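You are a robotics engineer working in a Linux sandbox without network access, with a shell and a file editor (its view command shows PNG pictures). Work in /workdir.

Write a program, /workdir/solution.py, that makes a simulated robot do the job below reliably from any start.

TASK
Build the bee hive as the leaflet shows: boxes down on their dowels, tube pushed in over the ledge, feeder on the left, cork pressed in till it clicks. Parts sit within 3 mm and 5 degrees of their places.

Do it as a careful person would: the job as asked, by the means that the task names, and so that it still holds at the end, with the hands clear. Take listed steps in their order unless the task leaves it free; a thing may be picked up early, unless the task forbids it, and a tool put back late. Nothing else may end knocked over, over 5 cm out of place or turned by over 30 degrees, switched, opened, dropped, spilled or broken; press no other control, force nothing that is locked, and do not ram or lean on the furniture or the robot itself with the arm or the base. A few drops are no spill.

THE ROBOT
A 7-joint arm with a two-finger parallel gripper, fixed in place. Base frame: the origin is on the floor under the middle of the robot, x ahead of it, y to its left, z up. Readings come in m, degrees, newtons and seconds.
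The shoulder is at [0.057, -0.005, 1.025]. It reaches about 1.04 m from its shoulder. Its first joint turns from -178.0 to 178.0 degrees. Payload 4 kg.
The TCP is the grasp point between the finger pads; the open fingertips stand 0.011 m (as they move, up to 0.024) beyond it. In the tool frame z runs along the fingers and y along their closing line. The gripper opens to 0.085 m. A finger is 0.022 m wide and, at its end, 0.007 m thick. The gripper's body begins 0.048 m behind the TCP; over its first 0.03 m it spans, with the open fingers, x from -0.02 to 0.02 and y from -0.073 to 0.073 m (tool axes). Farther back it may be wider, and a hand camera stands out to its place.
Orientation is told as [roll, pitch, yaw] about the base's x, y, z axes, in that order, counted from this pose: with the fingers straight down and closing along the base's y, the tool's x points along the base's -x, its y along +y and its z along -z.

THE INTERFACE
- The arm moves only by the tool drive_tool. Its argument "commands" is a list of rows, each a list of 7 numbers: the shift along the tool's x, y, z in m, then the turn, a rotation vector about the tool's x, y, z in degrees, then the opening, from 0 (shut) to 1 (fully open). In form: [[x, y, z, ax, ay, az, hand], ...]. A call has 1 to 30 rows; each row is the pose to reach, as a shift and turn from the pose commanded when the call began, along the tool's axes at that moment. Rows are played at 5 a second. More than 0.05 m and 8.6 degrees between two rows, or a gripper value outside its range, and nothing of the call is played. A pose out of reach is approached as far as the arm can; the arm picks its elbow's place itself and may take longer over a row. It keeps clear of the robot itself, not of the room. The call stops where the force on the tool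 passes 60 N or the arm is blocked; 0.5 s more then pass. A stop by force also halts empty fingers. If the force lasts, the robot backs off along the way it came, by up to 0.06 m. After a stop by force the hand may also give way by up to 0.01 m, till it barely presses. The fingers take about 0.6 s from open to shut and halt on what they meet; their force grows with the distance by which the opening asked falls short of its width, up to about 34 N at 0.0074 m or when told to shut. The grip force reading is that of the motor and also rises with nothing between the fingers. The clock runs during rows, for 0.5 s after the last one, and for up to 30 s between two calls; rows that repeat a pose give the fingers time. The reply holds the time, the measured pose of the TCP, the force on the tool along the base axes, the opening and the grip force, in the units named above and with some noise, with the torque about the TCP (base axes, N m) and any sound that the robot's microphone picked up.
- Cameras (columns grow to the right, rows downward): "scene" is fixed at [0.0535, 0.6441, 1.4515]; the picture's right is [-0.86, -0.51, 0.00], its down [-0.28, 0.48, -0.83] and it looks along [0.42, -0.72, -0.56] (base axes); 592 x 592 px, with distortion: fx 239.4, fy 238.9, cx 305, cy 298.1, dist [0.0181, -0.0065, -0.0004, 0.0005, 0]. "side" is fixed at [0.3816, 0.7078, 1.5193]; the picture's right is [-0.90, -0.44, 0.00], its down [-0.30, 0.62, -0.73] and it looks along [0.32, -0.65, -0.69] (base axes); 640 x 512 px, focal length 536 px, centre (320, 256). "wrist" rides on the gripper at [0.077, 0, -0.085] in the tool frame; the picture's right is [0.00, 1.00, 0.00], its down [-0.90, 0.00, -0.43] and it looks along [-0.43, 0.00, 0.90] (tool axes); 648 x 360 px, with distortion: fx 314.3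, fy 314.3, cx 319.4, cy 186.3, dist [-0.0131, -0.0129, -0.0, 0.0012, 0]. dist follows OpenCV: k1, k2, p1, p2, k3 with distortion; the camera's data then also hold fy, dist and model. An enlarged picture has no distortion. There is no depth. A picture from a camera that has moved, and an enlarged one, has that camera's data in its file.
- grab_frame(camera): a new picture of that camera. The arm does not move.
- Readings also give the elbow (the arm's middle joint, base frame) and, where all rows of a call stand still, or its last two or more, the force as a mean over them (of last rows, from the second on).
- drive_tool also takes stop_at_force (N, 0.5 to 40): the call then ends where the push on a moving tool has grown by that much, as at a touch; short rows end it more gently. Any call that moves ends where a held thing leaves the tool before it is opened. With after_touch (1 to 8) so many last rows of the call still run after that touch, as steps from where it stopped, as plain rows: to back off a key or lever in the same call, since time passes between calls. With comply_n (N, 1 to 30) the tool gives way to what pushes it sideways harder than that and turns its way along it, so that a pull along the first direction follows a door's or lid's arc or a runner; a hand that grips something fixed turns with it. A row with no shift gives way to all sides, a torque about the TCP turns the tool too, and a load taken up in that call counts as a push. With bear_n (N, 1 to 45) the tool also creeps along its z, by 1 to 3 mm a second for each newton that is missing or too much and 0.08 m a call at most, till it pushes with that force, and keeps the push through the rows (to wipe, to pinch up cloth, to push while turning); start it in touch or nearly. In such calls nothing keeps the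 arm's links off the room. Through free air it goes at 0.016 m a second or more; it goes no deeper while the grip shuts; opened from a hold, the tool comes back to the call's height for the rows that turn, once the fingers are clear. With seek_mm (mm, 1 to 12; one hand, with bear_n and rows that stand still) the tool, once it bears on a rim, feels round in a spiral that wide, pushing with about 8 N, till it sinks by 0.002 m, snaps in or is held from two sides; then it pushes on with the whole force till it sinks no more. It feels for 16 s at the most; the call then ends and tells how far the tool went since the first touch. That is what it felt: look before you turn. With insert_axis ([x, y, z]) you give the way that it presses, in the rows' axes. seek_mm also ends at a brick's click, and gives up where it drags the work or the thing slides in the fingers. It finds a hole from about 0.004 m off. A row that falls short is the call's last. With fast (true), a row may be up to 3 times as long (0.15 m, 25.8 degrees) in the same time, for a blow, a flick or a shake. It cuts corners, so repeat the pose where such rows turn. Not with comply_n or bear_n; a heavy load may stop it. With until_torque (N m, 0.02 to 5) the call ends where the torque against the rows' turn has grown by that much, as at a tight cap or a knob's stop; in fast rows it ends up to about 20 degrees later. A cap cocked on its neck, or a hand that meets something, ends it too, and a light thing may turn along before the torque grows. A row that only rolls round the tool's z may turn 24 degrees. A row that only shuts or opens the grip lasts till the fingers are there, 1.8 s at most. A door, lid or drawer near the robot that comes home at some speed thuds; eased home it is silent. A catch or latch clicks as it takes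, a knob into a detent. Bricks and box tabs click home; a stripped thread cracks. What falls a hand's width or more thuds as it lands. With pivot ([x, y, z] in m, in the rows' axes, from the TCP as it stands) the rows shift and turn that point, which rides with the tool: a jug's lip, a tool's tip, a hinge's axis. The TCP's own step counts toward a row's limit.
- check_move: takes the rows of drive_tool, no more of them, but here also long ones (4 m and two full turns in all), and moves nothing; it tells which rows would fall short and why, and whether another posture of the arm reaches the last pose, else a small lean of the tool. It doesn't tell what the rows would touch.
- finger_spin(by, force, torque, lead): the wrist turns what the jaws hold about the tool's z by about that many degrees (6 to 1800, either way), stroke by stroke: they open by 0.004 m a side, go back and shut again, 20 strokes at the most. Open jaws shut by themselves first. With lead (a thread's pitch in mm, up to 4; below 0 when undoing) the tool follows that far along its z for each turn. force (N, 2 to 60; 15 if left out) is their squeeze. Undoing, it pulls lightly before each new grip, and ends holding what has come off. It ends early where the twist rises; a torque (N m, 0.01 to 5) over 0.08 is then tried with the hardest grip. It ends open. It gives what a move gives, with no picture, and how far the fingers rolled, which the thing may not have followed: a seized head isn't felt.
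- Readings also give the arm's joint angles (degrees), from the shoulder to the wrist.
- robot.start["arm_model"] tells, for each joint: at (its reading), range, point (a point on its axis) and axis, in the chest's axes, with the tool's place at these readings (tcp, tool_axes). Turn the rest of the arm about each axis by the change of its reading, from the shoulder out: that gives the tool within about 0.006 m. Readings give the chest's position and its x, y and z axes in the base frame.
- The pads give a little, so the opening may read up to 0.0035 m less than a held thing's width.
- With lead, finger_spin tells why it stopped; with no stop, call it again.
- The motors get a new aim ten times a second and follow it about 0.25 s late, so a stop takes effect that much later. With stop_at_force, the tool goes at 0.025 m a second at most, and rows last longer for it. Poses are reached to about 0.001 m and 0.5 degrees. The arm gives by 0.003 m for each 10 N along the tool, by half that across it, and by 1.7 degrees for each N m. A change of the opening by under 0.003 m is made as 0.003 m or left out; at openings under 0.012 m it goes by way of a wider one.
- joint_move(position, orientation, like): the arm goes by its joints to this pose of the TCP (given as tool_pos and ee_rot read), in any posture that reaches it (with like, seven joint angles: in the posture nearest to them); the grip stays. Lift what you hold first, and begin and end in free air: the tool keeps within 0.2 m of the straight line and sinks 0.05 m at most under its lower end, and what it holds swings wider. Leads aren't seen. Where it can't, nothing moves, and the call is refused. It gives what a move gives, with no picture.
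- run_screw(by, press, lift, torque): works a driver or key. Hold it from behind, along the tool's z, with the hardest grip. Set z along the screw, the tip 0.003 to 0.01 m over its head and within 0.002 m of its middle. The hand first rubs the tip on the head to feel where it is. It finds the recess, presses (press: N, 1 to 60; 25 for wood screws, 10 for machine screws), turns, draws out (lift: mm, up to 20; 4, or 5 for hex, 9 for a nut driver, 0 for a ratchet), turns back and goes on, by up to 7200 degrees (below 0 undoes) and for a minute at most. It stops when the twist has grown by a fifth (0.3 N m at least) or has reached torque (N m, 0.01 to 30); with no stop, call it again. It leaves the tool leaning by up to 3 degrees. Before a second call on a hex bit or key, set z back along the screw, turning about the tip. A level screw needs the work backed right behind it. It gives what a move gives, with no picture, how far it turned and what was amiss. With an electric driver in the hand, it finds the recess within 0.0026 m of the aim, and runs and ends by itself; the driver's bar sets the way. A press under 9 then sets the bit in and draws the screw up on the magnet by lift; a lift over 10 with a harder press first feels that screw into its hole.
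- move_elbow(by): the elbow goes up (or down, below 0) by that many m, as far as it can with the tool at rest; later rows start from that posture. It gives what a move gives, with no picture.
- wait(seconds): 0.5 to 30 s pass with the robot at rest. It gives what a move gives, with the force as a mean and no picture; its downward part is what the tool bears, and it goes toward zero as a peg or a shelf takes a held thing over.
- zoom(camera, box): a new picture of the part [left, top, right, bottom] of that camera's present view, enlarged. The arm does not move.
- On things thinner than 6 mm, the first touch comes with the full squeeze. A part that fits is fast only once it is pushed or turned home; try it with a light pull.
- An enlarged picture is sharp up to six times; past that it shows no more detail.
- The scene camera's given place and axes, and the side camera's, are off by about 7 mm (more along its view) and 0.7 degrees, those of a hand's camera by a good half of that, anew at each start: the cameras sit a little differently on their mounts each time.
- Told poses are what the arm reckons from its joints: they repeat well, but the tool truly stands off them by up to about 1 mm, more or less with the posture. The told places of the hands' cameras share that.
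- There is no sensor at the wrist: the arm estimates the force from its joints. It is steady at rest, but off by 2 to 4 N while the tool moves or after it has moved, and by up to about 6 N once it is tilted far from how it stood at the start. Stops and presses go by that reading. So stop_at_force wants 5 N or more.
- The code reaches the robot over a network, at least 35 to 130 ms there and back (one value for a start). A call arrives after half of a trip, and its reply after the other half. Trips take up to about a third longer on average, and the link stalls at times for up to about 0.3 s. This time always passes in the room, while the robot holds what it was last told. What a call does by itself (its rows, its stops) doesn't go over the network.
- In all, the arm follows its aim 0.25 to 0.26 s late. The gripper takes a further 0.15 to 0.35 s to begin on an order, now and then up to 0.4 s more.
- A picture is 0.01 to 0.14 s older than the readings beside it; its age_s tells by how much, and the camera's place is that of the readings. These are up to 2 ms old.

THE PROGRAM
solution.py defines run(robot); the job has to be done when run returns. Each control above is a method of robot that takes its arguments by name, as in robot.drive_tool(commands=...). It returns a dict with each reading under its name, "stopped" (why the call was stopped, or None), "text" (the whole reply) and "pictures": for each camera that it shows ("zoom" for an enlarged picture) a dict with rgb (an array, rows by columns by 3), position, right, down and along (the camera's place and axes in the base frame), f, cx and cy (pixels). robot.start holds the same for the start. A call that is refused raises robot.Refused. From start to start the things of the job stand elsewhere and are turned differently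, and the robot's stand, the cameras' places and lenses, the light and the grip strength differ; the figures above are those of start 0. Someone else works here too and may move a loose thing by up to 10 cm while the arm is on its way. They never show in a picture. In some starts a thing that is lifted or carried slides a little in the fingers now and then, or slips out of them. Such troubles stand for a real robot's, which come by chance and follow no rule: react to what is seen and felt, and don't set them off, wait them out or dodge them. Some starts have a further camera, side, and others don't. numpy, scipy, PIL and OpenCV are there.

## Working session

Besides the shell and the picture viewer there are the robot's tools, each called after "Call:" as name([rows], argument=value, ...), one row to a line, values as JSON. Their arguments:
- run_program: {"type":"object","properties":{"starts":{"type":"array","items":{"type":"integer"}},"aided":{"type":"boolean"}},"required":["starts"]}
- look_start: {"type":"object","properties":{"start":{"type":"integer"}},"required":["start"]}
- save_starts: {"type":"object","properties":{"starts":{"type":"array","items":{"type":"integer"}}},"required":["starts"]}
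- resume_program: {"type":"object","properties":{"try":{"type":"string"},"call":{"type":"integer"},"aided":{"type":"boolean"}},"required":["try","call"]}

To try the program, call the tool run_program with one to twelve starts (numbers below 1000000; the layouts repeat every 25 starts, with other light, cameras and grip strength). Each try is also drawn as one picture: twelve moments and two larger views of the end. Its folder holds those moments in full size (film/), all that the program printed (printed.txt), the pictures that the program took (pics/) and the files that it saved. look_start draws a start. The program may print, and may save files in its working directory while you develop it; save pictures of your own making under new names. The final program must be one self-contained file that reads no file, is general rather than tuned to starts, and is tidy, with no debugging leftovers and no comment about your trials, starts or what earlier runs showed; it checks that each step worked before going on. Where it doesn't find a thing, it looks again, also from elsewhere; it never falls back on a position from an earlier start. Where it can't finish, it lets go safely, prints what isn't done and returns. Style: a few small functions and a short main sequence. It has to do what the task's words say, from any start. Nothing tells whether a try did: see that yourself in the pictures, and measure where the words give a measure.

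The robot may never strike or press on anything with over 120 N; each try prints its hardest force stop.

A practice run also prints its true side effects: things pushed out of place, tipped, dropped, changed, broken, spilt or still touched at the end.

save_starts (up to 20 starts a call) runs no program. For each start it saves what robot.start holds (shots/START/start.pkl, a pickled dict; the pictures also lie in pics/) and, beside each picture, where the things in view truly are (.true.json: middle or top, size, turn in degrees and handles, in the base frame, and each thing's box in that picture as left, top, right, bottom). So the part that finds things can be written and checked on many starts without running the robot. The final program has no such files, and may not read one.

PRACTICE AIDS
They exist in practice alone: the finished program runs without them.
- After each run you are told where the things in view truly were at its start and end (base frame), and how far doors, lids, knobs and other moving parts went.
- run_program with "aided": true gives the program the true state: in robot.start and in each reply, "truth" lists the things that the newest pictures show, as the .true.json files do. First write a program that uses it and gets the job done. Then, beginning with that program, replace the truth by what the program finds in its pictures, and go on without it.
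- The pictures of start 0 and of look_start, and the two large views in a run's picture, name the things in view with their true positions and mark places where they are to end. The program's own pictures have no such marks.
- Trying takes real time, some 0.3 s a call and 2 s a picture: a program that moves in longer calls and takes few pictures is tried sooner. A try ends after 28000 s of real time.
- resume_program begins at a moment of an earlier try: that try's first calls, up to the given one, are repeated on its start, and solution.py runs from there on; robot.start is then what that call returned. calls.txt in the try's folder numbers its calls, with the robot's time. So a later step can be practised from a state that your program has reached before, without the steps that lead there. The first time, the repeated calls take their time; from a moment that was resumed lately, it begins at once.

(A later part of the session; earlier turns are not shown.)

Call:
run_program(starts=[212,213,214,215,216,217,218,219,220,221,222,223])

```text
start 212: the program ran to its end; ended at 612 s after 310 calls; force stops 0; side effects: none; picture: runs/030_start212/film.png
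truly, at the start (base frame, m): blue nest box middle [0.493, 0.332, 0.77], turned -102.0 degrees; green brood box middle [0.736, 0.271, 0.77], turned 139.0 degrees; yellow honey box middle [0.533, -0.115, 0.763], turned -95.0 degrees; yellow honey box middle [0.741, 0.051, 0.763], turned 157.0 degrees; red hive lid middle [0.668, -0.29, 0.759], turned 96.0 degrees; syrup feeder middle [0.701, 0.483, 0.77], turned 170.0 degrees; bamboo entrance tube middle [0.534, 0.527, 0.75], turned -69.0 degrees; cork middle [0.46, 0.449, 0.755], turned -111.0 degrees
truly, at the end (base frame, m): blue nest box middle [0.57, 0.14, 0.8], turned -90.0 degrees; green brood box middle [0.57, 0.141, 0.85], turned 90.0 degrees; yellow honey box middle [0.57, 0.14, 0.928], turned -90.0 degrees; yellow honey box middle [0.57, 0.141, 0.893], turned -90.0 degrees; red hive lid middle [0.57, 0.141, 0.959], turned -90.0 degrees; syrup feeder middle [0.57, 0.177, 0.974], turned -178.0 degrees; bamboo entrance tube middle [0.5, 0.14, 0.795], turned -88.0 degrees; cork middle [0.57, 0.105, 0.963], turned -93.0 degrees
feeder: the arm stopped short (stopped in row 5: the held thing left the tool; the commanded pose is now the measured one)
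The hive is built.

start 213: the program ran to its end; ended at 1149 s after 527 calls; force stops 0; side effects: none; picture: runs/030_start213/film.png
truly, at the start (base frame, m): blue nest box middle [0.489, 0.13, 0.77], turned -87.0 degrees; green brood box middle [0.683, 0.122, 0.77], turned 79.0 degrees; yellow honey box middle [0.509, -0.269, 0.763], turned -28.0 degrees; yellow honey box middle [0.77, -0.19, 0.763], turned -83.0 degrees; red hive lid middle [0.625, -0.492, 0.759], turned -121.0 degrees; syrup feeder middle [0.559, 0.389, 0.77], turned 96.0 degrees; bamboo entrance tube middle [0.449, 0.291, 0.75], turned -72.0 degrees; cork middle [0.512, 0.299, 0.755], turned -155.0 degrees; feeder block middle [0.62, 0.28, 0.751], turned -90.0 degrees
truly, at the end (base frame, m): blue nest box middle [0.571, -0.06, 0.8], turned -90.0 degrees; green brood box middle [0.683, 0.122, 0.77], turned 79.0 degrees; yellow honey box middle [0.509, -0.269, 0.763], turned -28.0 degrees; yellow honey box middle [0.77, -0.19, 0.763], turned -83.0 degrees; red hive lid middle [0.625, -0.492, 0.759], turned -121.0 degrees; syrup feeder middle [0.559, 0.389, 0.77], turned 96.0 degrees; bamboo entrance tube middle [0.173, -0.012, 0.056], turned 48.0 degrees; cork middle [0.512, 0.299, 0.755], turned -155.0 degrees
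entrance tube: the arm stopped short (stopped in row 11: the held thing left the tool; the commanded pose is now the measured one)
entrance tube: it is not where it was
entrance tube: not found: entrance tube
entrance tube: not found: entrance tube
entrance tube: it is not where it was
entrance tube: not found: entrance tube
entrance tube: it is not where it was
entrance tube: it is not where it was
Not done: entrance tube, brood box, lower honey box, upper honey box, lid, cork, feeder, the cork's click

start 214: the program ran to its end; ended at 683 s after 325 calls; force stops 0; side effects: none; picture: runs/030_start214/film.png
truly, at the start (base frame, m): blue nest box middle [0.471, 0.216, 0.77], turned -91.0 degrees; green brood box middle [0.746, 0.129, 0.77], turned -93.0 degrees; yellow honey box middle [0.464, -0.2, 0.763], turned -93.0 degrees; yellow honey box middle [0.694, -0.157, 0.763], turned 178.0 degrees; red hive lid middle [0.629, -0.443, 0.759], turned 98.0 degrees; syrup feeder middle [0.543, 0.357, 0.77], turned -3.0 degrees; bamboo entrance tube middle [0.482, 0.429, 0.75], turned -120.0 degrees; cork middle [0.611, 0.504, 0.755], turned 152.0 degrees; feeder block middle [0.62, 0.38, 0.751], turned -90.0 degrees
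truly, at the end (base frame, m): blue nest box middle [0.57, 0.04, 0.8], turned -90.0 degrees; green brood box middle [0.57, 0.039, 0.85], turned -90.0 degrees; yellow honey box middle [0.571, 0.039, 0.928], turned -90.0 degrees; yellow honey box middle [0.571, 0.039, 0.893], turned -90.0 degrees; red hive lid middle [0.57, 0.039, 0.959], turned -90.0 degrees; syrup feeder middle [0.57, 0.076, 0.974], turned 29.0 degrees; bamboo entrance tube middle [0.499, 0.039, 0.795], turned -90.0 degrees; cork middle [0.57, 0.003, 0.963], turned -170.0 degrees
upper honey box: the arm stopped short (stopped in row 4: the held thing left the tool; the commanded pose is now the measured one)
cork: the arm stopped short (stopped in row 4: the held thing left the tool; the commanded pose is now the measured one)
The hive is built.

start 215: the program ran to its end; ended at 559 s after 275 calls; force stops 0; side effects: none; picture: runs/030_start215/film.png
truly, at the start (base frame, m): blue nest box middle [0.527, 0.225, 0.77], turned -100.0 degrees; green brood box middle [0.708, 0.242, 0.77], turned -81.0 degrees; yellow honey box middle [0.532, -0.173, 0.763], turned 39.0 degrees; yellow honey box middle [0.778, -0.142, 0.763], turned 20.0 degrees; red hive lid middle [0.595, -0.407, 0.759], turned 170.0 degrees; syrup feeder middle [0.718, 0.481, 0.77], turned -47.0 degrees; bamboo entrance tube middle [0.525, 0.367, 0.75], turned -96.0 degrees; cork middle [0.592, 0.419, 0.755], turned -93.0 degrees
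truly, at the end (base frame, m): blue nest box middle [0.62, 0.04, 0.8], turned -90.0 degrees; green brood box middle [0.62, 0.039, 0.85], turned -90.0 degrees; yellow honey box middle [0.62, 0.04, 0.928], turned 90.0 degrees; yellow honey box middle [0.62, 0.04, 0.893], turned 90.0 degrees; red hive lid middle [0.62, 0.04, 0.959], turned -90.0 degrees; syrup feeder middle [0.62, 0.076, 0.974], turned -31.0 degrees; bamboo entrance tube middle [0.55, 0.039, 0.795], turned -89.0 degrees; cork middle [0.621, 0.004, 0.963], turned -62.0 degrees
The hive is built.

start 216: the program ran to its end; ended at 664 s after 316 calls; force stops 0; side effects: none; picture: runs/030_start216/film.png
truly, at the start (base frame, m): blue nest box middle [0.481, 0.245, 0.77], turned 175.0 degrees; green brood box middle [0.73, 0.198, 0.77], turned -166.0 degrees; yellow honey box middle [0.502, -0.153, 0.763], turned -8.0 degrees; yellow honey box middle [0.702, -0.118, 0.763], turned 20.0 degrees; red hive lid middle [0.556, -0.371, 0.759], turned 138.0 degrees; syrup feeder middle [0.612, 0.462, 0.77], turned -132.0 degrees; bamboo entrance tube middle [0.439, 0.417, 0.75], turned -111.0 degrees; cork middle [0.542, 0.41, 0.755], turned -155.0 degrees; feeder block middle [0.62, 0.38, 0.751], turned -90.0 degrees
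truly, at the end (base frame, m): blue nest box middle [0.571, 0.04, 0.8], turned -90.0 degrees; green brood box middle [0.57, 0.04, 0.85], turned 90.0 degrees; yellow honey box middle [0.57, 0.04, 0.928], turned 90.0 degrees; yellow honey box middle [0.57, 0.04, 0.893], turned 90.0 degrees; red hive lid middle [0.57, 0.04, 0.959], turned -90.0 degrees; syrup feeder middle [0.57, 0.077, 0.974], turned -104.0 degrees; bamboo entrance tube middle [0.5, 0.041, 0.795], turned -89.0 degrees; cork middle [0.57, 0.004, 0.963], turned -130.0 degrees
lid: the arm stopped short (stopped in row 8: the held thing left the tool; the commanded pose is now the measured one)
feeder: the arm stopped short (stopped in row 6: the held thing left the tool; the commanded pose is now the measured one)
The hive is built.

start 217: the program ran to its end; ended at 594 s after 293 calls; force stops 0; side effects: none; picture: runs/030_start217/film.png
truly, at the start (base frame, m): blue nest box middle [0.522, 0.146, 0.77], turned -80.0 degrees; green brood box middle [0.69, 0.149, 0.77], turned 179.0 degrees; yellow honey box middle [0.548, -0.245, 0.763], turned 170.0 degrees; yellow honey box middle [0.796, -0.217, 0.763], turned 123.0 degrees; red hive lid middle [0.632, -0.531, 0.759], turned 149.0 degrees; syrup feeder middle [0.6, 0.385, 0.77], turned -28.0 degrees; bamboo entrance tube middle [0.504, 0.314, 0.75], turned -64.0 degrees; cork middle [0.581, 0.287, 0.755], turned -147.0 degrees; feeder block middle [0.67, 0.28, 0.751], turned -90.0 degrees
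truly, at the end (base frame, m): blue nest box middle [0.619, -0.06, 0.8], turned -90.0 degrees; green brood box middle [0.619, -0.059, 0.85], turned 90.0 degrees; yellow honey box middle [0.62, -0.06, 0.928], turned -90.0 degrees; yellow honey box middle [0.62, -0.06, 0.893], turned 90.0 degrees; red hive lid middle [0.62, -0.06, 0.959], turned -90.0 degrees; syrup feeder middle [0.619, -0.024, 0.974], turned -143.0 degrees; bamboo entrance tube middle [0.549, -0.06, 0.795], turned -88.0 degrees; cork middle [0.62, -0.096, 0.963], turned 129.0 degrees
The hive is built.

start 218: the program ran to its end; ended at 612 s after 312 calls; force stops 0; side effects: none; picture: runs/030_start218/film.png
truly, at the start (base frame, m): blue nest box middle [0.524, 0.271, 0.77], turned -94.0 degrees; green brood box middle [0.716, 0.29, 0.77], turned -101.0 degrees; yellow honey box middle [0.572, -0.111, 0.763], turned -80.0 degrees; yellow honey box middle [0.856, -0.045, 0.763], turned -61.0 degrees; red hive lid middle [0.6, -0.313, 0.759], turned 77.0 degrees; syrup feeder middle [0.763, 0.44, 0.77], turned 44.0 degrees; bamboo entrance tube middle [0.517, 0.479, 0.75], turned -73.0 degrees; cork middle [0.604, 0.393, 0.755], turned -99.0 degrees
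truly, at the end (base frame, m): blue nest box middle [0.62, 0.09, 0.8], turned -90.0 degrees; green brood box middle [0.62, 0.09, 0.85], turned -90.0 degrees; yellow honey box middle [0.62, 0.09, 0.928], turned -90.0 degrees; yellow honey box middle [0.62, 0.09, 0.893], turned -90.0 degrees; red hive lid middle [0.621, 0.089, 0.959], turned -90.0 degrees; syrup feeder middle [0.621, 0.126, 0.974], turned 87.0 degrees; bamboo entrance tube middle [0.549, 0.089, 0.795], turned -88.0 degrees; cork middle [0.621, 0.053, 0.963], turned -75.0 degrees
The hive is built.

start 219: the program ran to its end; ended at 590 s after 284 calls; force stops 0; side effects: none; picture: runs/030_start219/film.png
truly, at the start (base frame, m): blue nest box middle [0.601, 0.255, 0.77], turned 93.0 degrees; green brood box middle [0.799, 0.224, 0.77], turned 115.0 degrees; yellow honey box middle [0.591, -0.174, 0.763], turned -98.0 degrees; yellow honey box middle [0.796, -0.184, 0.763], turned -73.0 degrees; red hive lid middle [0.659, -0.396, 0.759], turned 11.0 degrees; syrup feeder middle [0.78, 0.468, 0.77], turned 167.0 degrees; bamboo entrance tube middle [0.535, 0.404, 0.75], turned -80.0 degrees; cork middle [0.601, 0.416, 0.755], turned -155.0 degrees
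truly, at the end (base frame, m): blue nest box middle [0.671, 0.04, 0.8], turned -90.0 degrees; green brood box middle [0.67, 0.041, 0.85], turned 90.0 degrees; yellow honey box middle [0.67, 0.04, 0.928], turned -90.0 degrees; yellow honey box middle [0.67, 0.041, 0.893], turned -90.0 degrees; red hive lid middle [0.671, 0.04, 0.959], turned -90.0 degrees; syrup feeder middle [0.671, 0.077, 0.974], turned 92.0 degrees; bamboo entrance tube middle [0.6, 0.041, 0.795], turned -89.0 degrees; cork middle [0.671, 0.004, 0.963], turned -131.0 degrees
The hive is built.

start 220: the program ran to its end; ended at 588 s after 279 calls; force stops 0; side effects: none; picture: runs/030_start220/film.png
truly, at the start (base frame, m): blue nest box middle [0.602, 0.293, 0.77], turned -89.0 degrees; green brood box middle [0.791, 0.291, 0.77], turned 168.0 degrees; yellow honey box middle [0.584, -0.122, 0.763], turned -101.0 degrees; yellow honey box middle [0.913, -0.057, 0.763], turned 66.0 degrees; red hive lid middle [0.607, -0.342, 0.759], turned -84.0 degrees; syrup feeder middle [0.629, 0.461, 0.757], turned 89.0 degrees; bamboo entrance tube middle [0.532, 0.458, 0.75], turned -109.0 degrees; cork middle [0.589, 0.405, 0.755], turned -14.0 degrees
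truly, at the end (base frame, m): blue nest box middle [0.67, 0.09, 0.8], turned -90.0 degrees; green brood box middle [0.67, 0.089, 0.85], turned 90.0 degrees; yellow honey box middle [0.67, 0.09, 0.928], turned -90.0 degrees; yellow honey box middle [0.67, 0.089, 0.893], turned 90.0 degrees; red hive lid middle [0.67, 0.09, 0.959], turned -90.0 degrees; syrup feeder middle [0.67, 0.126, 0.974], turned -156.0 degrees; bamboo entrance tube middle [0.599, 0.089, 0.795], turned -87.0 degrees; cork middle [0.67, 0.054, 0.963], turned 5.0 degrees
The hive is built.

start 221: the program ran to its end; ended at 782 s after 385 calls; force stops 0; side effects: none; picture: runs/030_start221/film.png
truly, at the start (base frame, m): blue nest box middle [0.474, 0.201, 0.77], turned -85.0 degrees; green brood box middle [0.715, 0.153, 0.77], turned 46.0 degrees; yellow honey box middle [0.509, -0.205, 0.763], turned -72.0 degrees; yellow honey box middle [0.789, -0.143, 0.763], turned -45.0 degrees; red hive lid middle [0.558, -0.416, 0.759], turned 88.0 degrees; syrup feeder middle [0.526, 0.32, 0.77], turned 105.0 degrees; bamboo entrance tube middle [0.428, 0.373, 0.75], turned -71.0 degrees; cork middle [0.613, 0.47, 0.755], turned 100.0 degrees
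truly, at the end (base frame, m): blue nest box middle [0.57, -0.01, 0.8], turned -90.0 degrees; green brood box middle [0.57, -0.01, 0.85], turned -90.0 degrees; yellow honey box middle [0.57, -0.01, 0.928], turned -90.0 degrees; yellow honey box middle [0.569, -0.01, 0.893], turned -90.0 degrees; red hive lid middle [0.57, -0.009, 0.959], turned -90.0 degrees; syrup feeder middle [0.57, 0.027, 0.974], turned 151.0 degrees; bamboo entrance tube middle [0.5, -0.01, 0.795], turned -94.0 degrees; cork middle [0.57, -0.045, 0.963], turned 107.0 degrees
entrance tube: it has been moved
entrance tube: it is not where it was
entrance tube: the arm stopped short (stopped in row 9: the held thing left the tool; the commanded pose is now the measured one)
upper honey box: it won't go in
The hive is built.

start 222: the program ran to its end; ended at 564 s after 283 calls; force stops 0; side effects: none; picture: runs/030_start222/film.png
truly, at the start (base frame, m): blue nest box middle [0.53, 0.318, 0.77], turned -92.0 degrees; green brood box middle [0.718, 0.32, 0.77], turned -93.0 degrees; yellow honey box middle [0.557, -0.057, 0.763], turned -97.0 degrees; yellow honey box middle [0.814, -0.047, 0.763], turned -134.0 degrees; red hive lid middle [0.682, -0.265, 0.759], turned -72.0 degrees; syrup feeder middle [0.761, 0.471, 0.77], turned 32.0 degrees; bamboo entrance tube middle [0.514, 0.43, 0.75], turned -90.0 degrees; cork middle [0.546, 0.511, 0.755], turned -41.0 degrees
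truly, at the end (base frame, m): blue nest box middle [0.62, 0.14, 0.8], turned -90.0 degrees; green brood box middle [0.619, 0.14, 0.85], turned -90.0 degrees; yellow honey box middle [0.619, 0.14, 0.928], turned -90.0 degrees; yellow honey box middle [0.619, 0.14, 0.893], turned -90.0 degrees; red hive lid middle [0.62, 0.141, 0.959], turned -90.0 degrees; syrup feeder middle [0.62, 0.177, 0.974], turned 64.0 degrees; bamboo entrance tube middle [0.549, 0.14, 0.795], turned -90.0 degrees; cork middle [0.62, 0.105, 0.963], turned -34.0 degrees
The hive is built.

start 223: the program ran to its end; ended at 634 s after 304 calls; force stops 0; side effects: none; picture: runs/030_start223/film.png
truly, at the start (base frame, m): blue nest box middle [0.547, 0.295, 0.77], turned -87.0 degrees; green brood box middle [0.739, 0.298, 0.77], turned 96.0 degrees; yellow honey box middle [0.577, -0.094, 0.763], turned 139.0 degrees; yellow honey box middle [0.869, -0.073, 0.763], turned 29.0 degrees; red hive lid middle [0.648, -0.322, 0.759], turned -27.0 degrees; syrup feeder middle [0.662, 0.54, 0.77], turned 76.0 degrees; bamboo entrance tube middle [0.565, 0.48, 0.75], turned -101.0 degrees; cork middle [0.568, 0.411, 0.755], turned 11.0 degrees
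truly, at the end (base frame, m): blue nest box middle [0.67, 0.09, 0.8], turned -90.0 degrees; green brood box middle [0.67, 0.09, 0.85], turned 90.0 degrees; yellow honey box middle [0.67, 0.089, 0.928], turned 90.0 degrees; yellow honey box middle [0.67, 0.09, 0.893], turned 90.0 degrees; red hive lid middle [0.67, 0.09, 0.959], turned -90.0 degrees; syrup feeder middle [0.67, 0.125, 0.974], turned 105.0 degrees; bamboo entrance tube middle [0.6, 0.09, 0.795], turned -88.0 degrees; cork middle [0.67, 0.054, 0.963], turned 30.0 degrees
lid: the fingers have missed it
lid: it is not where it was
The hive is built.
```

View /workdir/runs/030_start213/film.png

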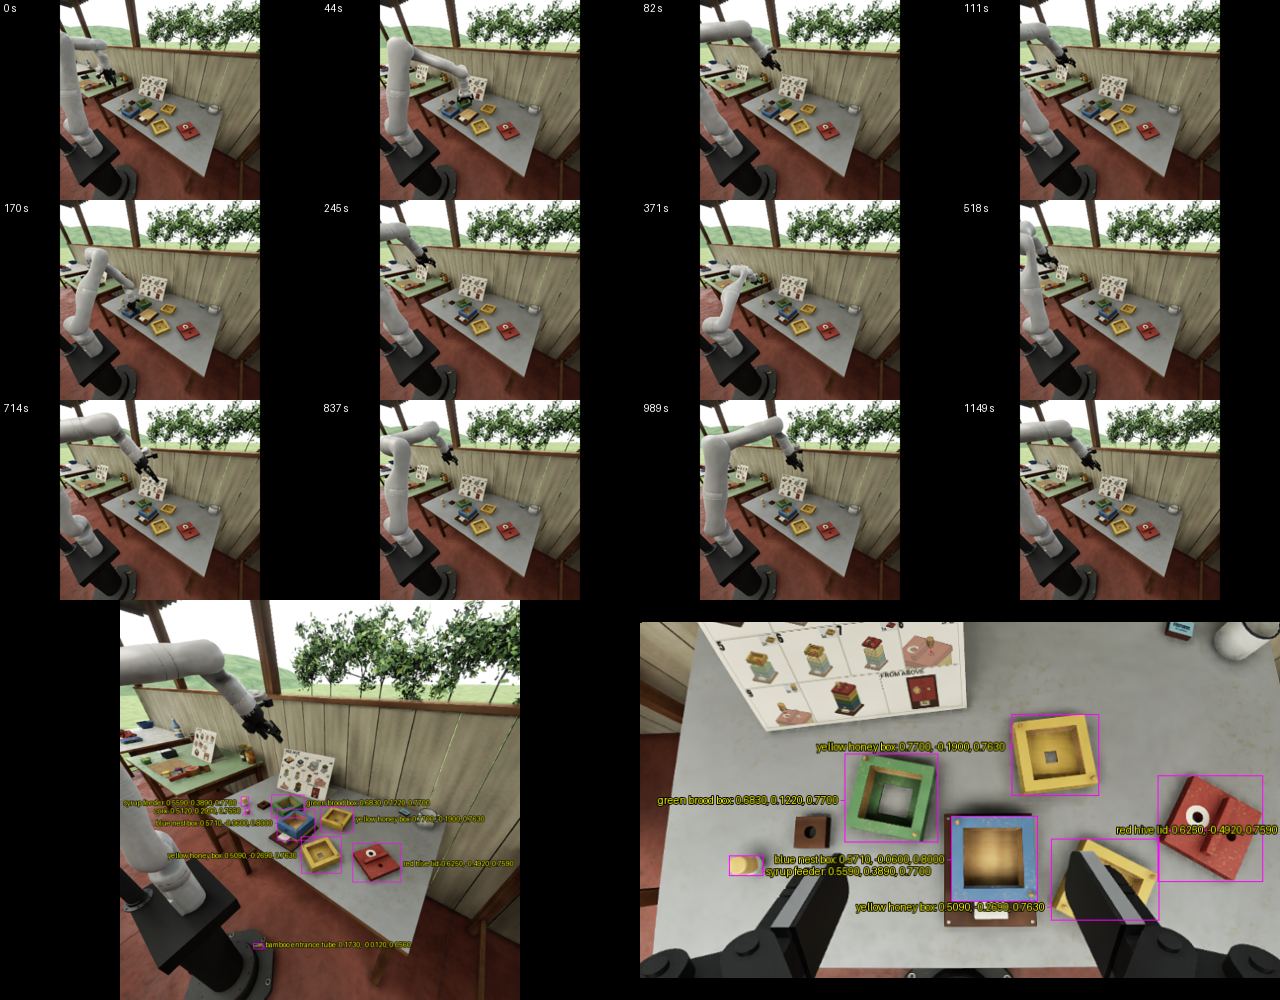

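```bash
cd /workdir && ls runs/030_start213 runs/030_start213/film && head -100 runs/030_start213/calls.txt | cut -c1-260 | tail -50; cat tmp/lg.sh; cat build.sh
```

```text
runs/030_start213:
calls.txt
film
film.png
pics
printed.txt
solution.py

runs/030_start213/film:
00_0s.png
01_44s.png
02_82s.png
03_111s.png
04_170s.png
05_245s.png
06_371s.png
07_518s.png
08_714s.png
09_837s.png
10_989s.png
11_1149s.png
51 137.1 s drive_tool
52 137.2 s zoom
53 137.3 s zoom
54 144.7 s drive_tool
55 146.6 s drive_tool
56 146.7 s zoom
57 152.0 s zoom
58 159.7 s drive_tool
59 161.2 s drive_tool
60 162.4 s drive_tool
61 163.6 s drive_tool
62 163.7 s zoom
63 166.9 s drive_tool
64 168.1 s drive_tool
65 169.7 s drive_tool
66 171.1 s drive_tool
67 172.3 s drive_tool
68 174.4 s drive_tool
69 175.3 s drive_tool
70 176.4 s drive_tool
71 176.5 s zoom
72 179.2 s drive_tool
73 179.3 s zoom
74 185.4 s drive_tool
75 187.0 s drive_tool
76 188.6 s drive_tool
77 189.8 s drive_tool
78 191.0 s drive_tool
79 192.2 s drive_tool
80 194.3 s drive_tool
81 194.4 s zoom
82 198.2 s drive_tool
83 199.0 s drive_tool
84 200.2 s drive_tool
85 200.3 s zoom
86 202.3 s zoom
87 206.2 s drive_tool
88 207.8 s drive_tool
89 209.2 s drive_tool
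90 210.4 s drive_tool
91 210.4 s zoom
92 213.2 s drive_tool
93 214.4 s drive_tool
94 216.0 s drive_tool
95 217.4 s drive_tool
96 220.5 s drive_tool
97 221.5 s drive_tool
98 224.2 s drive_tool
99 225.6 s drive_tool
100 228.4 s drive_tool
#!/bin/bash
# usage: lg.sh run [from] [to]
awk -v a=${2:-0} -v b=${3:-9999} '{n=substr($0,2,3)+0; if (n>=a && n<=b) print}' runs/$1/log.txt | sed -E 's/ +/ /g; s/\[ /[/g; s/ cpu [0-9.]+//; s/fits \[.* ([0-9.]+) ?\]$/q \1/' | cut -c1-${W:-210}
#!/bin/bash
cd /workdir
{ cat src/a_shapes.py; for f in src/b_vision.py src/c_arm.py src/d_job.py; do echo; echo; cat $f; done; } > tmp/core.py
if [ "$1" = final ]; then cp tmp/core.py solution.py; else { cat tmp/core.py; echo; echo; cat src/z_dev.py; [ -n "$1" ] && cat $1; } > solution.py; fi
python3 -c "import ast;ast.parse(open('solution.py').read())" && python3 -c "exec(open('solution.py').read())" && wc -l tmp/core.py
```

```bash
cd /workdir && cat tmp/replay.py; cat src/z_dev.py; sed -n 98,125p runs/030_start213/calls.txt; ls runs/030_start213/pics | head -80; cat runs/030_start213/printed.txt
```

```text
import sys, pickle, glob, time
exec(open('/workdir/tmp/core.py').read())
np.set_printoptions(suppress=True, precision=2, linewidth=170)
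class Run:
    def __init__(s, d):
        s.d = d; x = pickle.load(open(d + '/calls.pkl', 'rb')); s.calls, s.shots = x['calls'], x['shots']
        s.files = dict(zip([i + 1 for i, c in enumerate(s.calls) if c[0] == "zoom"], sorted(glob.glob(d + '/pics/*_zoom.png'))))
    def get(s, i):
        m = s.shots[i]; things = list(make_fittings()); things += make_parts(things[0])
        for t in things: t.T = m['things'].get(t.name)
        data = dict(s.calls[i - 1][2]['pictures']['zoom'], rgb=cv2.imread(s.files[i])[..., ::-1])
        screens = [(Shape(fingers(m['width'] - 6)), m['tool'])] + [(t.shape, t.T) for t in things if t.T is not None and t.name != m['load']]
        return Shot(data, m['mount'], m['grey'], screens), {t.name: t for t in things}, m
    def truth(s, i): return s.calls[i - 1][2].get('truth')
def draw(shot, items, gain=1):
    im = np.uint8(np.clip(shot.rgb * gain, 0, 255))[..., ::-1].copy()
    for shape, T in items:
        for u in shot.pixels(carry(T, shot.edges(shape, T)[:, :3])): cv2.circle(im, tuple(np.int32(u * 16)), 13, (255, 0, 255), -1, cv2.LINE_AA, 4)
    return im
def mont(ims, cols=2, name='/workdir/tmp/a.png'):
    ims = ims + [0 * ims[0]] * (-len(ims) % cols)
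    cv2.imwrite(name, np.vstack([np.hstack(ims[i:i + cols]) for i in range(0, len(ims), cols)]))
# ================================================================ development wrapper
import time as _time, pickle as _pickle, traceback as _tb, re as _re
np.set_printoptions(suppress=True, precision=2, linewidth=170)
_S = dict(n=0, shot=None, bench=None, truth=None, calls=[], fits=[], t=0)
def _log(*a):
    with open('log.txt', 'a') as f: print('[%3d %5.0f]' % (len(_S['calls']), _S['t']), *a, file=f)
def _flush():
    shot, b = _S['shot'], _S['bench']
    if shot is None: return
    _S['shot'] = None
    im = np.uint8(np.clip(shot.rgb, 0, 255))[..., ::-1].copy()
    try:
        for th in b.known() + ([b.load] if b.load else []):
            rows = shot.edges(th.shape, th.T)
            for u in shot.pixels(carry(th.T, rows[:, :3])): cv2.circle(im, tuple(np.int32(u * 16)), 13, (255, 0, 255), -1, cv2.LINE_AA, 4)
    except Exception as e: _log('overlay', e)
    cv2.imwrite('v%03d_%s.jpg' % (_S['shotcall'], _S['why']), im)
class _Robot:
    def __init__(s, r): s._r = r; s.start = r.start; s.Refused = r.Refused
    def __getattr__(s, name):
        def call(**kw):
            _flush()
            r = getattr(s._r, name)(**kw)
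            keep = {k: v for k, v in r.items() if k != 'pictures'}
            keep['pictures'] = {k: {a: b for a, b in v.items() if a != 'rgb'} for k, v in r.get('pictures', {}).items()}
            _S['calls'].append((name, kw, keep)); _S['t'] = r.get('time', _S['t'])
            if r.get('truth'): _S['truth'] = r['truth']
            odd = [l for l in r['text'].split('\n') if not l.startswith(('chest', 'elbow', 'time', 'tool_pos', 'ee_rot', 'wrist_force', 'ft_torque', 'grip_width', 'gripper_force', 'joint', 'mean force'))]
            if name != 'zoom' and (r.get('stopped') or odd or kw.get('stop_at_force', 10) != 10 or 'bear_n' in kw):
                _log('   ', name, {k: v for k, v in kw.items() if k != 'commands'}, 'pos', r['tool_pos'], 'F', r['wrist_force'], 'M', r['ft_torque'], 'w', r['grip_width'], 'STOP' if r.get('stopped') else '', ' | '.join(odd).replace('the force on the tool changed by as much as was asked; the commanded pose now lies on the row\'s line, as far along', 'touch'))
            return r
        return call
def _truth(part):
    key = dict(nest='blue', brood='green', lower='yellow', upper='yellow', lid='red', entrance='bamboo', cork='cork', feeder='syrup').get(part.name.split()[0])
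    ts = [t for t in _S['truth'] or [] if key and t['name'].startswith(key)]
    if not ts or part.T is None: return ''
    t = min(ts, key=lambda t: norm(np.array(t['centre']) * 1000 - part.centre))
    return 'err %s yawerr %.1f tilt %s' % (part.centre - np.array(t['centre']) * 1000, (heading(part.T[:, 0]) - 90 - t['yaw'] + 180) % 360 - 180, t['tilt'])
def _wrap(cls, name, after):
    f = getattr(cls, name)
    def g(self, *a, **k):
        _S['fits'] = []; t0 = _time.process_time()
        try: r = f(self, *a, **k)
        except Trouble as e:
            _log(name, 'TROUBLE', e, 'fits', np.array(sorted(_S['fits'])[-4:])); raise
        _log(name, after(self, r, *a), 'fits', np.array(sorted(_S['fits'])[-3:]), 'cpu %.1f' % (_time.process_time() - t0))
        return r
    setattr(cls, name, g)
_refine = refine
def refine(*a, **k):
    r = _refine(*a, **k); _S['fits'].append(r[0]); return r
_recognise = recognise
def recognise(shot, part, place, *a, **k):
    r = _recognise(shot, part, place, *a, **k); _log('    recognise', part.name, place[:2].round(), 'level %.0f %.2f' % (a[0], r[0])); return r
_shot = Bench.shot
def _shot2(self, *a):
    s = _shot(self, *a); import sys
    _S.update(shot=s, bench=self, shotcall=len(_S['calls']), why=sys._getframe(1).f_code.co_name)
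    _S.setdefault('shots', {})[len(_S['calls'])] = dict(mount=self.mount, grey=self.grey, tool=self.arm.T, width=self.arm.width, table=self.table, grasp=self.grasp, load=self.load and self.load.name, things={t.name: t.T for t in [self.floor, self.block, self.leaflet] + self.parts})
    return s
Bench.shot = _shot2
def _st(T): return np.r_[T[:3, 3], stance(T)[3:]].round(0)
_wrap(Bench, 'calibrate', lambda s, r: ('mount', numbers(s.mount), 'floor', numbers(s.floor.T)))
_wrap(Bench, 'locate', lambda s, r, p, *a: '%s at %s off goal %s %s' % (p.name, numbers(p.T), numbers(inv(p.goal) @ p.T), _truth(p)))
_wrap(Bench, 'check_neighbours', lambda s, r, p: np.array(_S['fits']))
_wrap(Builder, 'plan', lambda s, r, p: '%s final %s grasp %.0f w%d pick %.1f %s place %.1f %s' % (p.name, r[2][2], r[0].cost, r[0].width, r[1][0], _st(r[1][1]), r[2][0], _st(r[2][1] @ r[0].tool)))
_wrap(Builder, 'pick', lambda s, r, p, *a: 'width %.1f' % s.arm.width)
_ch = Builder.check_hold
def _ch2(self, *a):
    _S['g0'] = self.grasp; return _ch(self, *a)
Builder.check_hold = _ch2
_wrap(Builder, 'check_hold', lambda s, r: 'change %s off goal %s w %.1f %s' % (numbers(pose(z=-12) @ inv(s.grasp) @ _S['g0'] @ pose(z=12)), numbers(inv(s.load.goal) @ s.load.T), s.arm.width, _truth(s.load)))
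_run = run
def run(robot):
    try: _run(_Robot(robot))
    except Exception: _log(_tb.format_exc()); print(_tb.format_exc()[-700:])
    _flush()
    _pickle.dump(dict(calls=_S['calls'], shots=_S.get('shots')), open('calls.pkl', 'wb'))
    b = _S['bench']; print('built', sum(not p.loose for p in b.parts), 'calls', len(_S['calls']), 'time', _S['t'], 'cpu %.0f' % _time.process_time())
98 224.2 s drive_tool
99 225.6 s drive_tool
100 228.4 s drive_tool
101 229.6 s drive_tool
102 231.8 s drive_tool
103 231.8 s zoom
104 232.2 s zoom
105 233.9 s zoom
106 235.4 s zoom
107 244.5 s drive_tool
108 245.7 s drive_tool
109 245.8 s zoom
110 246.2 s zoom
111 247.8 s zoom
112 249.6 s zoom
113 251.4 s zoom
114 253.3 s zoom
115 255.1 s zoom
116 256.9 s zoom
117 268.6 s drive_tool
118 270.2 s drive_tool
119 271.4 s drive_tool
120 271.5 s zoom
121 271.9 s zoom
122 273.7 s zoom
123 275.6 s zoom
124 277.3 s zoom
125 279.2 s zoom
000_scene.json
000_scene.png
000_side.json
000_side.png
000_wrist.json
000_wrist.png
005_zoom.json
005_zoom.png
006_zoom.json
006_zoom.png
008_zoom.json
008_zoom.png
012_zoom.json
012_zoom.png
016_zoom.json
016_zoom.png
019_zoom.json
019_zoom.png
024_zoom.json
024_zoom.png
028_zoom.json
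028_zoom.png
032_zoom.json
032_zoom.png
033_zoom.json
033_zoom.png
035_zoom.json
035_zoom.png
036_zoom.json
036_zoom.png
038_zoom.json
038_zoom.png
040_zoom.json
040_zoom.png
042_zoom.json
042_zoom.png
043_zoom.json
043_zoom.png
044_zoom.json
044_zoom.png
046_zoom.json
046_zoom.png
048_zoom.json
048_zoom.png
049_zoom.json
049_zoom.png
051_zoom.json
051_zoom.png
052_zoom.json
052_zoom.png
054_zoom.json
054_zoom.png
058_zoom.json
058_zoom.png
059_zoom.json
059_zoom.png
060_zoom.json
060_zoom.png
061_zoom.json
061_zoom.png
063_zoom.json
063_zoom.png
064_zoom.json
064_zoom.png
065_zoom.json
065_zoom.png
067_zoom.json
067_zoom.png
071_zoom.json
071_zoom.png
072_zoom.json
072_zoom.png
076_zoom.json
076_zoom.png
077_zoom.json
077_zoom.png
083_zoom.json
083_zoom.png
093_zoom.json
093_zoom.png
entrance tube: the arm stopped short (stopped in row 11: the held thing left the tool; the commanded pose is now the measured one)
entrance tube: it is not where it was
entrance tube: not found: entrance tube
entrance tube: not found: entrance tube
entrance tube: it is not where it was
entrance tube: not found: entrance tube
entrance tube: it is not where it was
entrance tube: it is not where it was
Not done: entrance tube, brood box, lower honey box, upper honey box, lid, cork, feeder, the cork's click
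```

```bash
cd /workdir && ls runs | tr '\n' ' '; echo; grep -l "entrance tube: the arm stopped short (stopped in row" runs/*/printed.txt; ls tmp
```

```text
002_start1 004_start0 005_start0 006_start0 007_start11 007_start12 007_start13 007_start17 007_start2 007_start20 007_start24 007_start5 007_start7 007_start9 008_start0 008_start2 009_start0 009_start2 009_start5 009_start9 010_start0 010_start5 010_start9 011_start5 012_start5 013_start0 013_start17 013_start20 013_start9 014_start0 015_start0 016_start0 016_start20 016_start9 017_start1 017_start20 017_start3 017_start4 017_start6 017_start7 017_start8 017_start9 018_start0 019_start10 019_start11 019_start14 019_start15 019_start16 019_start18 019_start19 019_start2 019_start21 019_start22 019_start23 019_start24 020_start25 020_start26 020_start28 020_start29 020_start30 020_start31 020_start32 020_start34 020_start37 020_start38 020_start42 020_start45 021_start50 021_start52 021_start53 021_start55 021_start56 021_start58 021_start60 021_start61 021_start64 021_start66 022_start100 022_start101 022_start102 022_start103 022_start104 022_start105 022_start106 022_start107 022_start108 022_start109 022_start110 022_start111 023_start106 023_start107 024_start112 024_start113 024_start114 024_start115 024_start116 024_start117 024_start118 024_start119 024_start120 024_start121 024_start122 024_start123 025_start124 025_start125 025_start126 025_start127 025_start128 025_start129 025_start130 025_start131 025_start132 025_start133 026_start134 026_start135 026_start136 026_start137 026_start138 026_start139 026_start140 026_start141 026_start142 026_start143 027_start144 027_start145 027_start146 027_start147 027_start148 027_start149 027_start150 027_start151 027_start152 027_start153 027_start154 027_start155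 028_start200 028_start201 028_start202 028_start203 028_start204 028_start205 028_start206 028_start207 028_start208 028_start209 028_start210 028_start211 029_start201 030_start212 030_start213 030_start214 030_start215 030_start216 030_start217 030_start218 030_start219 030_start220 030_start221 030_start222 030_start223 
runs/013_start9/printed.txt
runs/016_start9/printed.txt
runs/022_start106/printed.txt
runs/025_start127/printed.txt
runs/028_start201/printed.txt
runs/030_start213/printed.txt
runs/030_start221/printed.txt
X0.pkl
a.png
b.png
base.py
closeups.pkl
core.py
dbg.py
dims.py
drops.py
e1.py
e2.py
e3.py
e4.py
e5.py
e6.py
ed.py
exp.py
final_v3.py
final_v4.py
fit_blue0.png
fit_blue1.png
fit_blue2.png
fit_cork0.png
fit_cork1.png
fit_feeder0.png
fit_feeder1.png
fit_floor0.png
fit_floor1.png
fit_floor2.png
fit_floor3.png
fit_floor4.png
fit_green0.png
fit_green1.png
fit_lid0.png
fit_lid1.png
fit_lid2.png
fit_tube0.png
fit_tube1.png
fit_tube2.png
fit_yellow0.png
fit_yellow1.png
fit_yellow2.png
floors.pkl
grid.py
handshow.py
holdstats.py
holdtest.py
hole.py
leaf.py
lg.sh
mont.py
o_12_10.png
o_12_11.png
o_12_3.png
o_12_4.png
o_12_5.png
o_12_7.png
o_12_8.png
o_12_9.png
o_12_floor.png
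o_2_10.png
o_2_11.png
o_2_12.png
o_2_3.png
o_2_4.png
o_2_5.png
o_2_7.png
o_2_8.png
o_2_9.png
o_2_floor.png
o_9_10.png
o_9_11.png
o_9_3.png
o_9_4.png
o_9_5.png
o_9_7.png
o_9_8.png
o_9_9.png
o_9_floor.png
off1.py
p1.txt
p2.txt
plansim.py
ps1.txt
ps2.txt
rect.py
replay.py
sab.py
sab2.py
side0.png
side18.png
side9.png
src_v1
src_v2
src_v3
src_v4
stack.py
swivel.py
t.py
t1.py
t107.py
t137.py
t2.py
t56.py
t_new.py
t_route.py
vis.py
```

```bash
cd /workdir && for r in 013_start9 016_start9 025_start127 023_start106; do echo == $r; grep -n -B6 -A4 "left the tool" runs/$r/log.txt | sed -E 's/ +/ /g' | cut -c1-230 | head -24; done; cat runs/029_start201/printed.txt | cut -c1-300 | head -30; cat tmp/drops.py | head -40; cat tmp/sab.py tmp/sab2.py
```

```text
== 013_start9
27-[ 65 112] locate nest box at [570.43 90.14 770.7 -0. 0.15 -0.36] off goal [ 0.13 -0.16 -0.14 -0. 0.15 -0.07] err [0.51 0.15 1.2 ] yawerr -0.4 tilt 0 fits [0.93 0.93] cpu 0.6
28-[ 68 117] recognise entrance tube [429. 456.] 0.97
29-[ 68 117] locate entrance tube at [ 454.73 459.25 751.4 122.46 9.9 -122.46] off goal [ -45.57 368.37 73.99 0.23 15.07 -179.36] err [1.07 0.08 1.38] yawerr 179.3 tilt 15 fits [0.96 0.97 0.97] cpu 1.5
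30-[ 69 117] check_neighbours [0.89] fits [0.89] cpu 0.2
31-[ 69 117] plan entrance tube final True pick 0.0 [415. 453. 768. -0. 0. 189.] place 0.0 [486. 91. 813. -0. 0. 180.] fits [] cpu 0.6
32-[ 77 132] pick width 21.3 fits [0.97] cpu 0.3
33:[ 79 134] drive_tool {} pos [0.4217, 0.3253, 0.8183] F [0.2, 0.8, -0.7] M [-0.18, 0.11, -0.03] w 0.0 STOP stopped in row 5: the held thing left the tool; the commanded pose is now the measured one
34-[ 86 145] recognise entrance tube [446. 359.] 0.64
35-[ 87 145] recognise entrance tube [977. 248.] 0.23
36-[ 88 145] recognise entrance tube [872. 467.] 0.49
37-[ 89 145] recognise entrance tube [917. 281.] 0.45
--
91-[237 395] locate lid at [569.66 91.18 940.22 0.03 0.15 -0.45] off goal [-0.13 0.08 0.09 0.1 0.1 -0.22] err [-0.29 0.17 0.22] yawerr -0.5 tilt 0 fits [0.85 0.85] cpu 0.5
92-[240 400] recognise cork [528. 462.] 0.95
93-[240 400] locate cork at [527.65 462.62 740.28 0.01 0.02 -4.73] off goal [ -44.39 406.98 -208.26 -0.02 -0.13 -4.28] err [0.68 0.61 0.28] yawerr 154.3 tilt 0 fits [0.95 0.98 0.98] cpu 1.1
94-[241 400] check_neighbours [0.89] fits [0.89] cpu 0.2
95-[241 400] plan cork final True pick 0.0 [528. 463. 779. 0. 0. 220.] place 0.1 [570. 55. 987. 0. 0. 240.] fits [] cpu 1.1
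96-[249 416] pick width 24.3 fits [1.] cpu 0.3
97:[250 418] drive_tool {} pos [0.527, 0.4624, 0.9529] F [-0.2, -1.0, -0.4] M [0.12, 0.05, -0.14] w 0.0 STOP heard: thud | stopped in row 5: the held thing left the tool; the commanded pose is now the measured one
98-[257 429] recognise cork [980. 245.] 0.28
99-[258 429] recognise cork [524. 500.] 0.95
100-[261 438] recognise cork [524. 501.] 0.82
101-[261 438] locate cork at [523.76 483.59 753.42 -74.41 65.84 74.39] off goal [ -48.49 427.94 -195.15 -74.84 65.53 74.58] err [-0.07 0.48 1.4 ] yawerr -9.0 tilt 91 fits [0.87 0.95 0.95] cpu 2.9
== 016_start9
31-[ 69 148] locate nest box at [570.02 89.76 771.34 -0.12 0.04 -0.43] off goal [-0.13 -0.5 -0.05 -0.12 0.04 -0.09] err [0.04 0.83 1.84] yawerr -0.4 tilt 0 fits [0.95 0.95] cpu 0.8
32-[ 72 154] recognise entrance tube [432. 462.] level 741 0.95
33-[ 72 154] locate entrance tube at [454.7 459.38 751.86 7.25 -89.78 7.25] off goal [-44.27 368.8 74.05 9.65 -0.05 -0.12] err [1.03 0.21 1.86] yawerr -0.8 tilt 15 fits [0.93 0.94 0.95] cpu 2.5
34-[ 73 154] check_neighbours [0.92] fits [0.92] cpu 0.3
35-[ 73 154] plan entrance tube final True grasp 10 w21 pick 0.0 [415. 453. 768. -0. 0. 189.] place 0.0 [486. 90. 813. -0. 0. 180.] fits [] cpu 1.0
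36-[ 82 172] pick width 20.9 fits [0.96] cpu 0.5
37:[ 84 176] drive_tool {} pos [0.4377, 0.0909, 0.8169] F [0.8, -0.6, -0.6] M [0.03, 0.35, 0.01] w 0.0 STOP stopped in row 12: the held thing left the tool; the commanded pose is now the measured one
38-[ 85 177] drive_tool {} pos [0.437, 0.0908, 0.9122] F [-0.2, -0.4, -1.4] M [0.01, 0.03, -0.22] w 0.0 heard: thud
39-[ 90 184] recognise entrance tube [977. 245.] level 741 0.43
40-[ 91 184] recognise entrance tube [ 395. -580.] level 741 0.42
41-[ 92 184] recognise entrance tube [495. 96.] level 741 0.23
== 025_start127
24-[ 48 110] recognise nest box [519. 207.] level 740 0.98
25-[ 48 110] recognise nest box [519. 207.] level 790 0.28
26-[ 48 110] locate nest box at [521.19 224.17 740.04 -0.03 -0.01 -1.9 ] off goal [-97.15 234.11 -30.03 -0.03 -0.01 -2.4 ] err [-0.81 1.19 0.54] yawerr 0.1 tilt 0 fits [0.92 0.98 0.98] cpu 6.5
27-[ 49 110] check_neighbours [0.53] fits [0.53] cpu 0.3
28-[ 49 110] plan nest box final True grasp 0 w20 pick 0.0 [523. 284. 789. -0. -0. 178.] place 0.0 [620. 51. 819. -0. 0. 180.] fits [] cpu 6.2
29-[ 58 136] pick width 20.0 fits [0.88 0.88] cpu 0.9
30:[ 60 138] drive_tool {} pos [0.5658, 0.1809, 0.8588] F [-1.4, 0.7, -1.6] M [-0.23, -0.19, -0.05] w 0.0 STOP stopped in row 4: the held thing left the tool; the commanded pose is now the measured one
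31-[ 66 145] recognise nest box [544. 152.] level 740 0.78
32-[ 69 154] recognise nest box [539. 176.] level 740 0.96
33-[ 69 154] recognise nest box [538. 176.] level 790 0.32
34-[ 69 154] locate nest box at [539.84 177.87 739.89 -0.04 -0.02 -2.51] off goal [-78.91 187.65 -30.18 -0.04 -0.02 -3. ] err [-0.17 0.89 0.39] yawerr 0.5 tilt 0 fits [0.94 0.95 0.96] cpu 9.5
--
50-[114 263] recognise entrance tube [557. 338.] level 740 0.97
51-[117 271] recognise entrance tube [560. 347.] level 740 0.97
52-[117 271] locate entrance tube at [ 589.47 336.78 750.64 -119.34 15.6 119.33] off goal [-42.56 345.97 -15.93 0.29 24.08 178.11] err [0.34 0.46 0.63] yawerr 0.1 tilt 15 fits [0.96 0.97 0.97] cpu 5.0
53-[118 271] check_neighbours [0.96] fits [0.96] cpu 0.3
54-[118 271] plan entrance tube final True grasp 10 w21 pick 0.0 [550. 347. 766. -0. -0. 165.] place 9.6 [536. -9. 811. -0. -0. 181.] fits [] cpu 2.8
55-[127 293] pick width 20.8 fits [0.94 0.94] cpu 0.6
56:[128 296] drive_tool {} pos [0.5237, 0.1686, 0.7967] F [0.6, 2.0, -0.1] M [-0.35, 0.19, -0.01] w 0.0 STOP stopped in row 10: the held thing left the tool; the commanded pose is now the measured one
57-[134 303] recognise entrance tube [851. 650.] level 740 0.60
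58-[135 303] recognise entrance tube [530. 182.] level 740 0.83
59-[138 312] recognise entrance tube [540. 176.] level 740 0.95
60-[138 312] locate entrance tube at [ 558.54 178.11 750.35 -123.42 8.06 123.4 ] off goal [-43.58 187.59 16.4 0.25 12.5 179.28] err [-0.24 0.49 -0.66] yawerr 0.5 tilt 3 fits [0.95 0.96 0.96] cpu 6.1
--
== 023_start106
85-[203 373] recognise lid [ 631. -374.] level 760 0.78
86-[203 373] recognise lid [ 630. -374.] level 778 0.21
87-[203 373] locate lid at [ 631.53 -373.16 740.23 -0.02 -0. -114.26] off goal [ 63.75 -413.09 -200.45 -0.02 -0. -114.16] err [-1.46 0.84 0.23] yawerr -0.3 tilt 0 fits [0.9 0.9 0.9] cpu 11.7
88-[204 373] check_neighbours [] fits [] cpu 0.2
89-[204 373] plan lid final True grasp 0 w16 pick 0.3 [ 632. -373. 787. -0. 0. 66.] place 0.0 [569. 40. 987. 0. 0. 180.] fits [] cpu 0.6
90-[213 400] pick width 16.0 fits [0.88] cpu 0.6
91:[214 403] drive_tool {} pos [0.6001, -0.1908, 0.8171] F [-0.7, -0.1, 1.0] M [-0.05, -0.27, -0.11] w 0.0 STOP stopped in row 8: the held thing left the tool; the commanded pose is now the measured one
92-[220 412] recognise lid [ 609. -209.] level 741 0.83
93-[223 420] recognise lid [ 602. -213.] level 741 0.85
94-[223 420] recognise lid [ 602. -213.] level 760 0.74
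95-[223 420] recognise lid [ 602. -213.] level 778 0.21
time: 190.5
tool_pos: [0.5968, 0.042, 0.8172]
ee_rot: [0.5, 0.0, 179.6]
wrist_force: [1.6, 1.8, 0.1]
ft_torque: [-0.33, 0.3, 0.02]
grip_width: 0.0
gripper_force: 27.6
joint angles: [-4.1, 45.8, -15.2, 84.2, 14.4, 52.1, -16.0]
elbow: [0.3591, -0.0269, 1.3189]
joints allow a turn about the tool's z of: [210.0, -220.0]
chest position: [0.0001, -0.0, 1.0248]
chest axes: [[1.0, 0.0, 0.0], [0.0, 1.0, 0.0], [0.0, 0.0, 1.0]]
stopped in row 11: the held thing left the tool; the commanded pose is now the measured one
Traceback (most recent call last):
  File "solution.py", line 6, in run
    print(r['time'], [(t['centre'], t['yaw'], t['tilt']) for t in r.get('truth') or [] if 'tube' in t['name']])
          ~^^^^^^^^
KeyError: 'time'
import pickle, sys, numpy as np
np.set_printoptions(suppress=True, precision=1, linewidth=170)
for d in sys.argv[1:]:
    c = pickle.load(open(f'runs/{d}/calls.pkl', 'rb'))['calls']
    for i, (n, kw, r) in enumerate(c):
        if 'left the tool' in str(r.get('stopped')):
            print(d, i + 1)
            for n, kw, r in c[i - 3:i + 1]:
                print('   ', n, len(kw.get('commands', [])), 't', r['time'], np.array(r['tool_pos']) * 1000, r['ee_rot'], 'w', r['grip_width'], 'gf', r['gripper_force'], r.get('heard'), (r.get('stopped') or '')[:20])

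# ---- practice only: let go of parts near the hive, to exercise the recovery
_rng = np.random.default_rng()
_play = Arm.play
_SAB = {}
def _play2(self, poses, **o):
    b = _S['bench']
    if b is not None and b.load is not None and not o:
        p = b.load
        if p.name not in _SAB: _SAB[p.name] = _rng.uniform(0, 300 if not p.small else 200) if _rng.random() < PROB.get(p.name, 0) else -1
        for i, T in enumerate(poses):
            d = (T @ inv(b.grasp) - p.goal)[:3, 3]
            if norm(d[:2]) + max(0, 20 - d[2]) < _SAB[p.name]:
                _SAB[p.name] = -1
                _play(self, poses[:i + 1])
                self.grip(min(b.girth + 8, 85)); self.grip(0)
                r = self.robot.zoom(camera='scene', box=[0, 0, 592, 592])
                key = dict(nest='blue', brood='green', lower='yellow', upper='yellow', lid='red', entrance='bamboo', cork='cork', feeder='syrup')[p.name.split()[0]]
                F = b.floor.T[:3, 3]
                _log('DROP', p.name, 'at', d.round(), '->', [((np.array(t['centre']) * 1000 - F).round(), t['tilt']) for t in r.get('truth') or [] if t['name'].startswith(key)])
                raise Trouble('dropped on purpose')
    return _play(self, poses, **o)
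Arm.play = _play2

# ---- practice only: falsify the belief, as if the part had been moved
_rng2 = np.random.default_rng()
_plan3, _DONE = Builder.plan, set()
def _plan4(self, part):
    if part.name not in _DONE and part.centre[2] < self.table + 50:
        _DONE.add(part.name)
        for _ in range(20 if _rng2.random() < 0.6 else 0):
            d, a = _rng2.uniform(15, 100), _rng2.uniform(0, 6.3); c = pose(*part.centre)
            T = pose(d * np.cos(a), d * np.sin(a)) @ c @ pose(rz=_rng2.uniform(-12, 12)) @ inv(c) @ part.T
            if self.clear(pose(z=3) @ T, part.shape.points, 5, [part]):
                _log('SHIFT', part.name, (carry(T, part.shape.middle) - part.centre).round()); part.T = T; break
    return _plan3(self, part)
Builder.plan = _plan4
```

```bash
cd /workdir && python3 -c "
import cv2,numpy as np
d='runs/030_start213/pics/'
ims=[cv2.resize(cv2.imread(d+n),(648,360)) for n in ['086_zoom.png','091_zoom.png','093_zoom.png','103_zoom.png'] if cv2.imread(d+n) is not None]
print(len(ims))
"; ls runs/030_start213/pics | grep png | tr '\n' ' ' | cut -c1-1200
```

```text
1
000_scene.png 000_side.png 000_wrist.png 005_zoom.png 006_zoom.png 008_zoom.png 012_zoom.png 016_zoom.png 019_zoom.png 024_zoom.png 028_zoom.png 032_zoom.png 033_zoom.png 035_zoom.png 036_zoom.png 038_zoom.png 040_zoom.png 042_zoom.png 043_zoom.png 044_zoom.png 046_zoom.png 048_zoom.png 049_zoom.png 051_zoom.png 052_zoom.png 054_zoom.png 058_zoom.png 059_zoom.png 060_zoom.png 061_zoom.png 063_zoom.png 064_zoom.png 065_zoom.png 067_zoom.png 071_zoom.png 072_zoom.png 076_zoom.png 077_zoom.png 083_zoom.png 093_zoom.png 096_zoom.png 105_zoom.png 110_zoom.png 111_zoom.png 116_zoom.png 130_zoom.png 131_zoom.png 132_zoom.png 133_zoom.png 137_zoom.png 138_zoom.png 139_zoom.png 140_zoom.png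 141_zoom.png 142_zoom.png 143_zoom.png 144_zoom.png 149_zoom.png 150_zoom.png 151_zoom.png 152_zoom.png 153_zoom.png 154_zoom.png 155_zoom.png 159_zoom.png 160_zoom.png 161_zoom.png 162_zoom.png 163_zoom.png 164_zoom.png 165_zoom.png 166_zoom.png 170_zoom.png 171_zoom.png 172_zoom.png 173_zoom.png 176_zoom.png 177_zoom.png 178_zoom.png 180_zoom.png 181_zoom.png 184_zoom.png 185_zoom.png 186_zoom.png 187_zoom.png 191_zoom.png 192_zoom.png 193_zoom.png 194_zoom.png 199_zoom.png 204_zoom.png 205_zoom.png 20[ WARN:0@0.011] global loadsave.cpp:275 findDecoder imread_('runs/030_start213/pics/086_zoom.png'): can't open/read file: check file path/integrity
[ WARN:0@0.011] global loadsave.cpp:275 findDecoder imread_('runs/030_start213/pics/091_zoom.png'): can't open/read file: check file path/integrity
[ WARN:0@0.026] global loadsave.cpp:275 findDecoder imread_('runs/030_start213/pics/103_zoom.png'): can't open/read file: check file path/integrity
```

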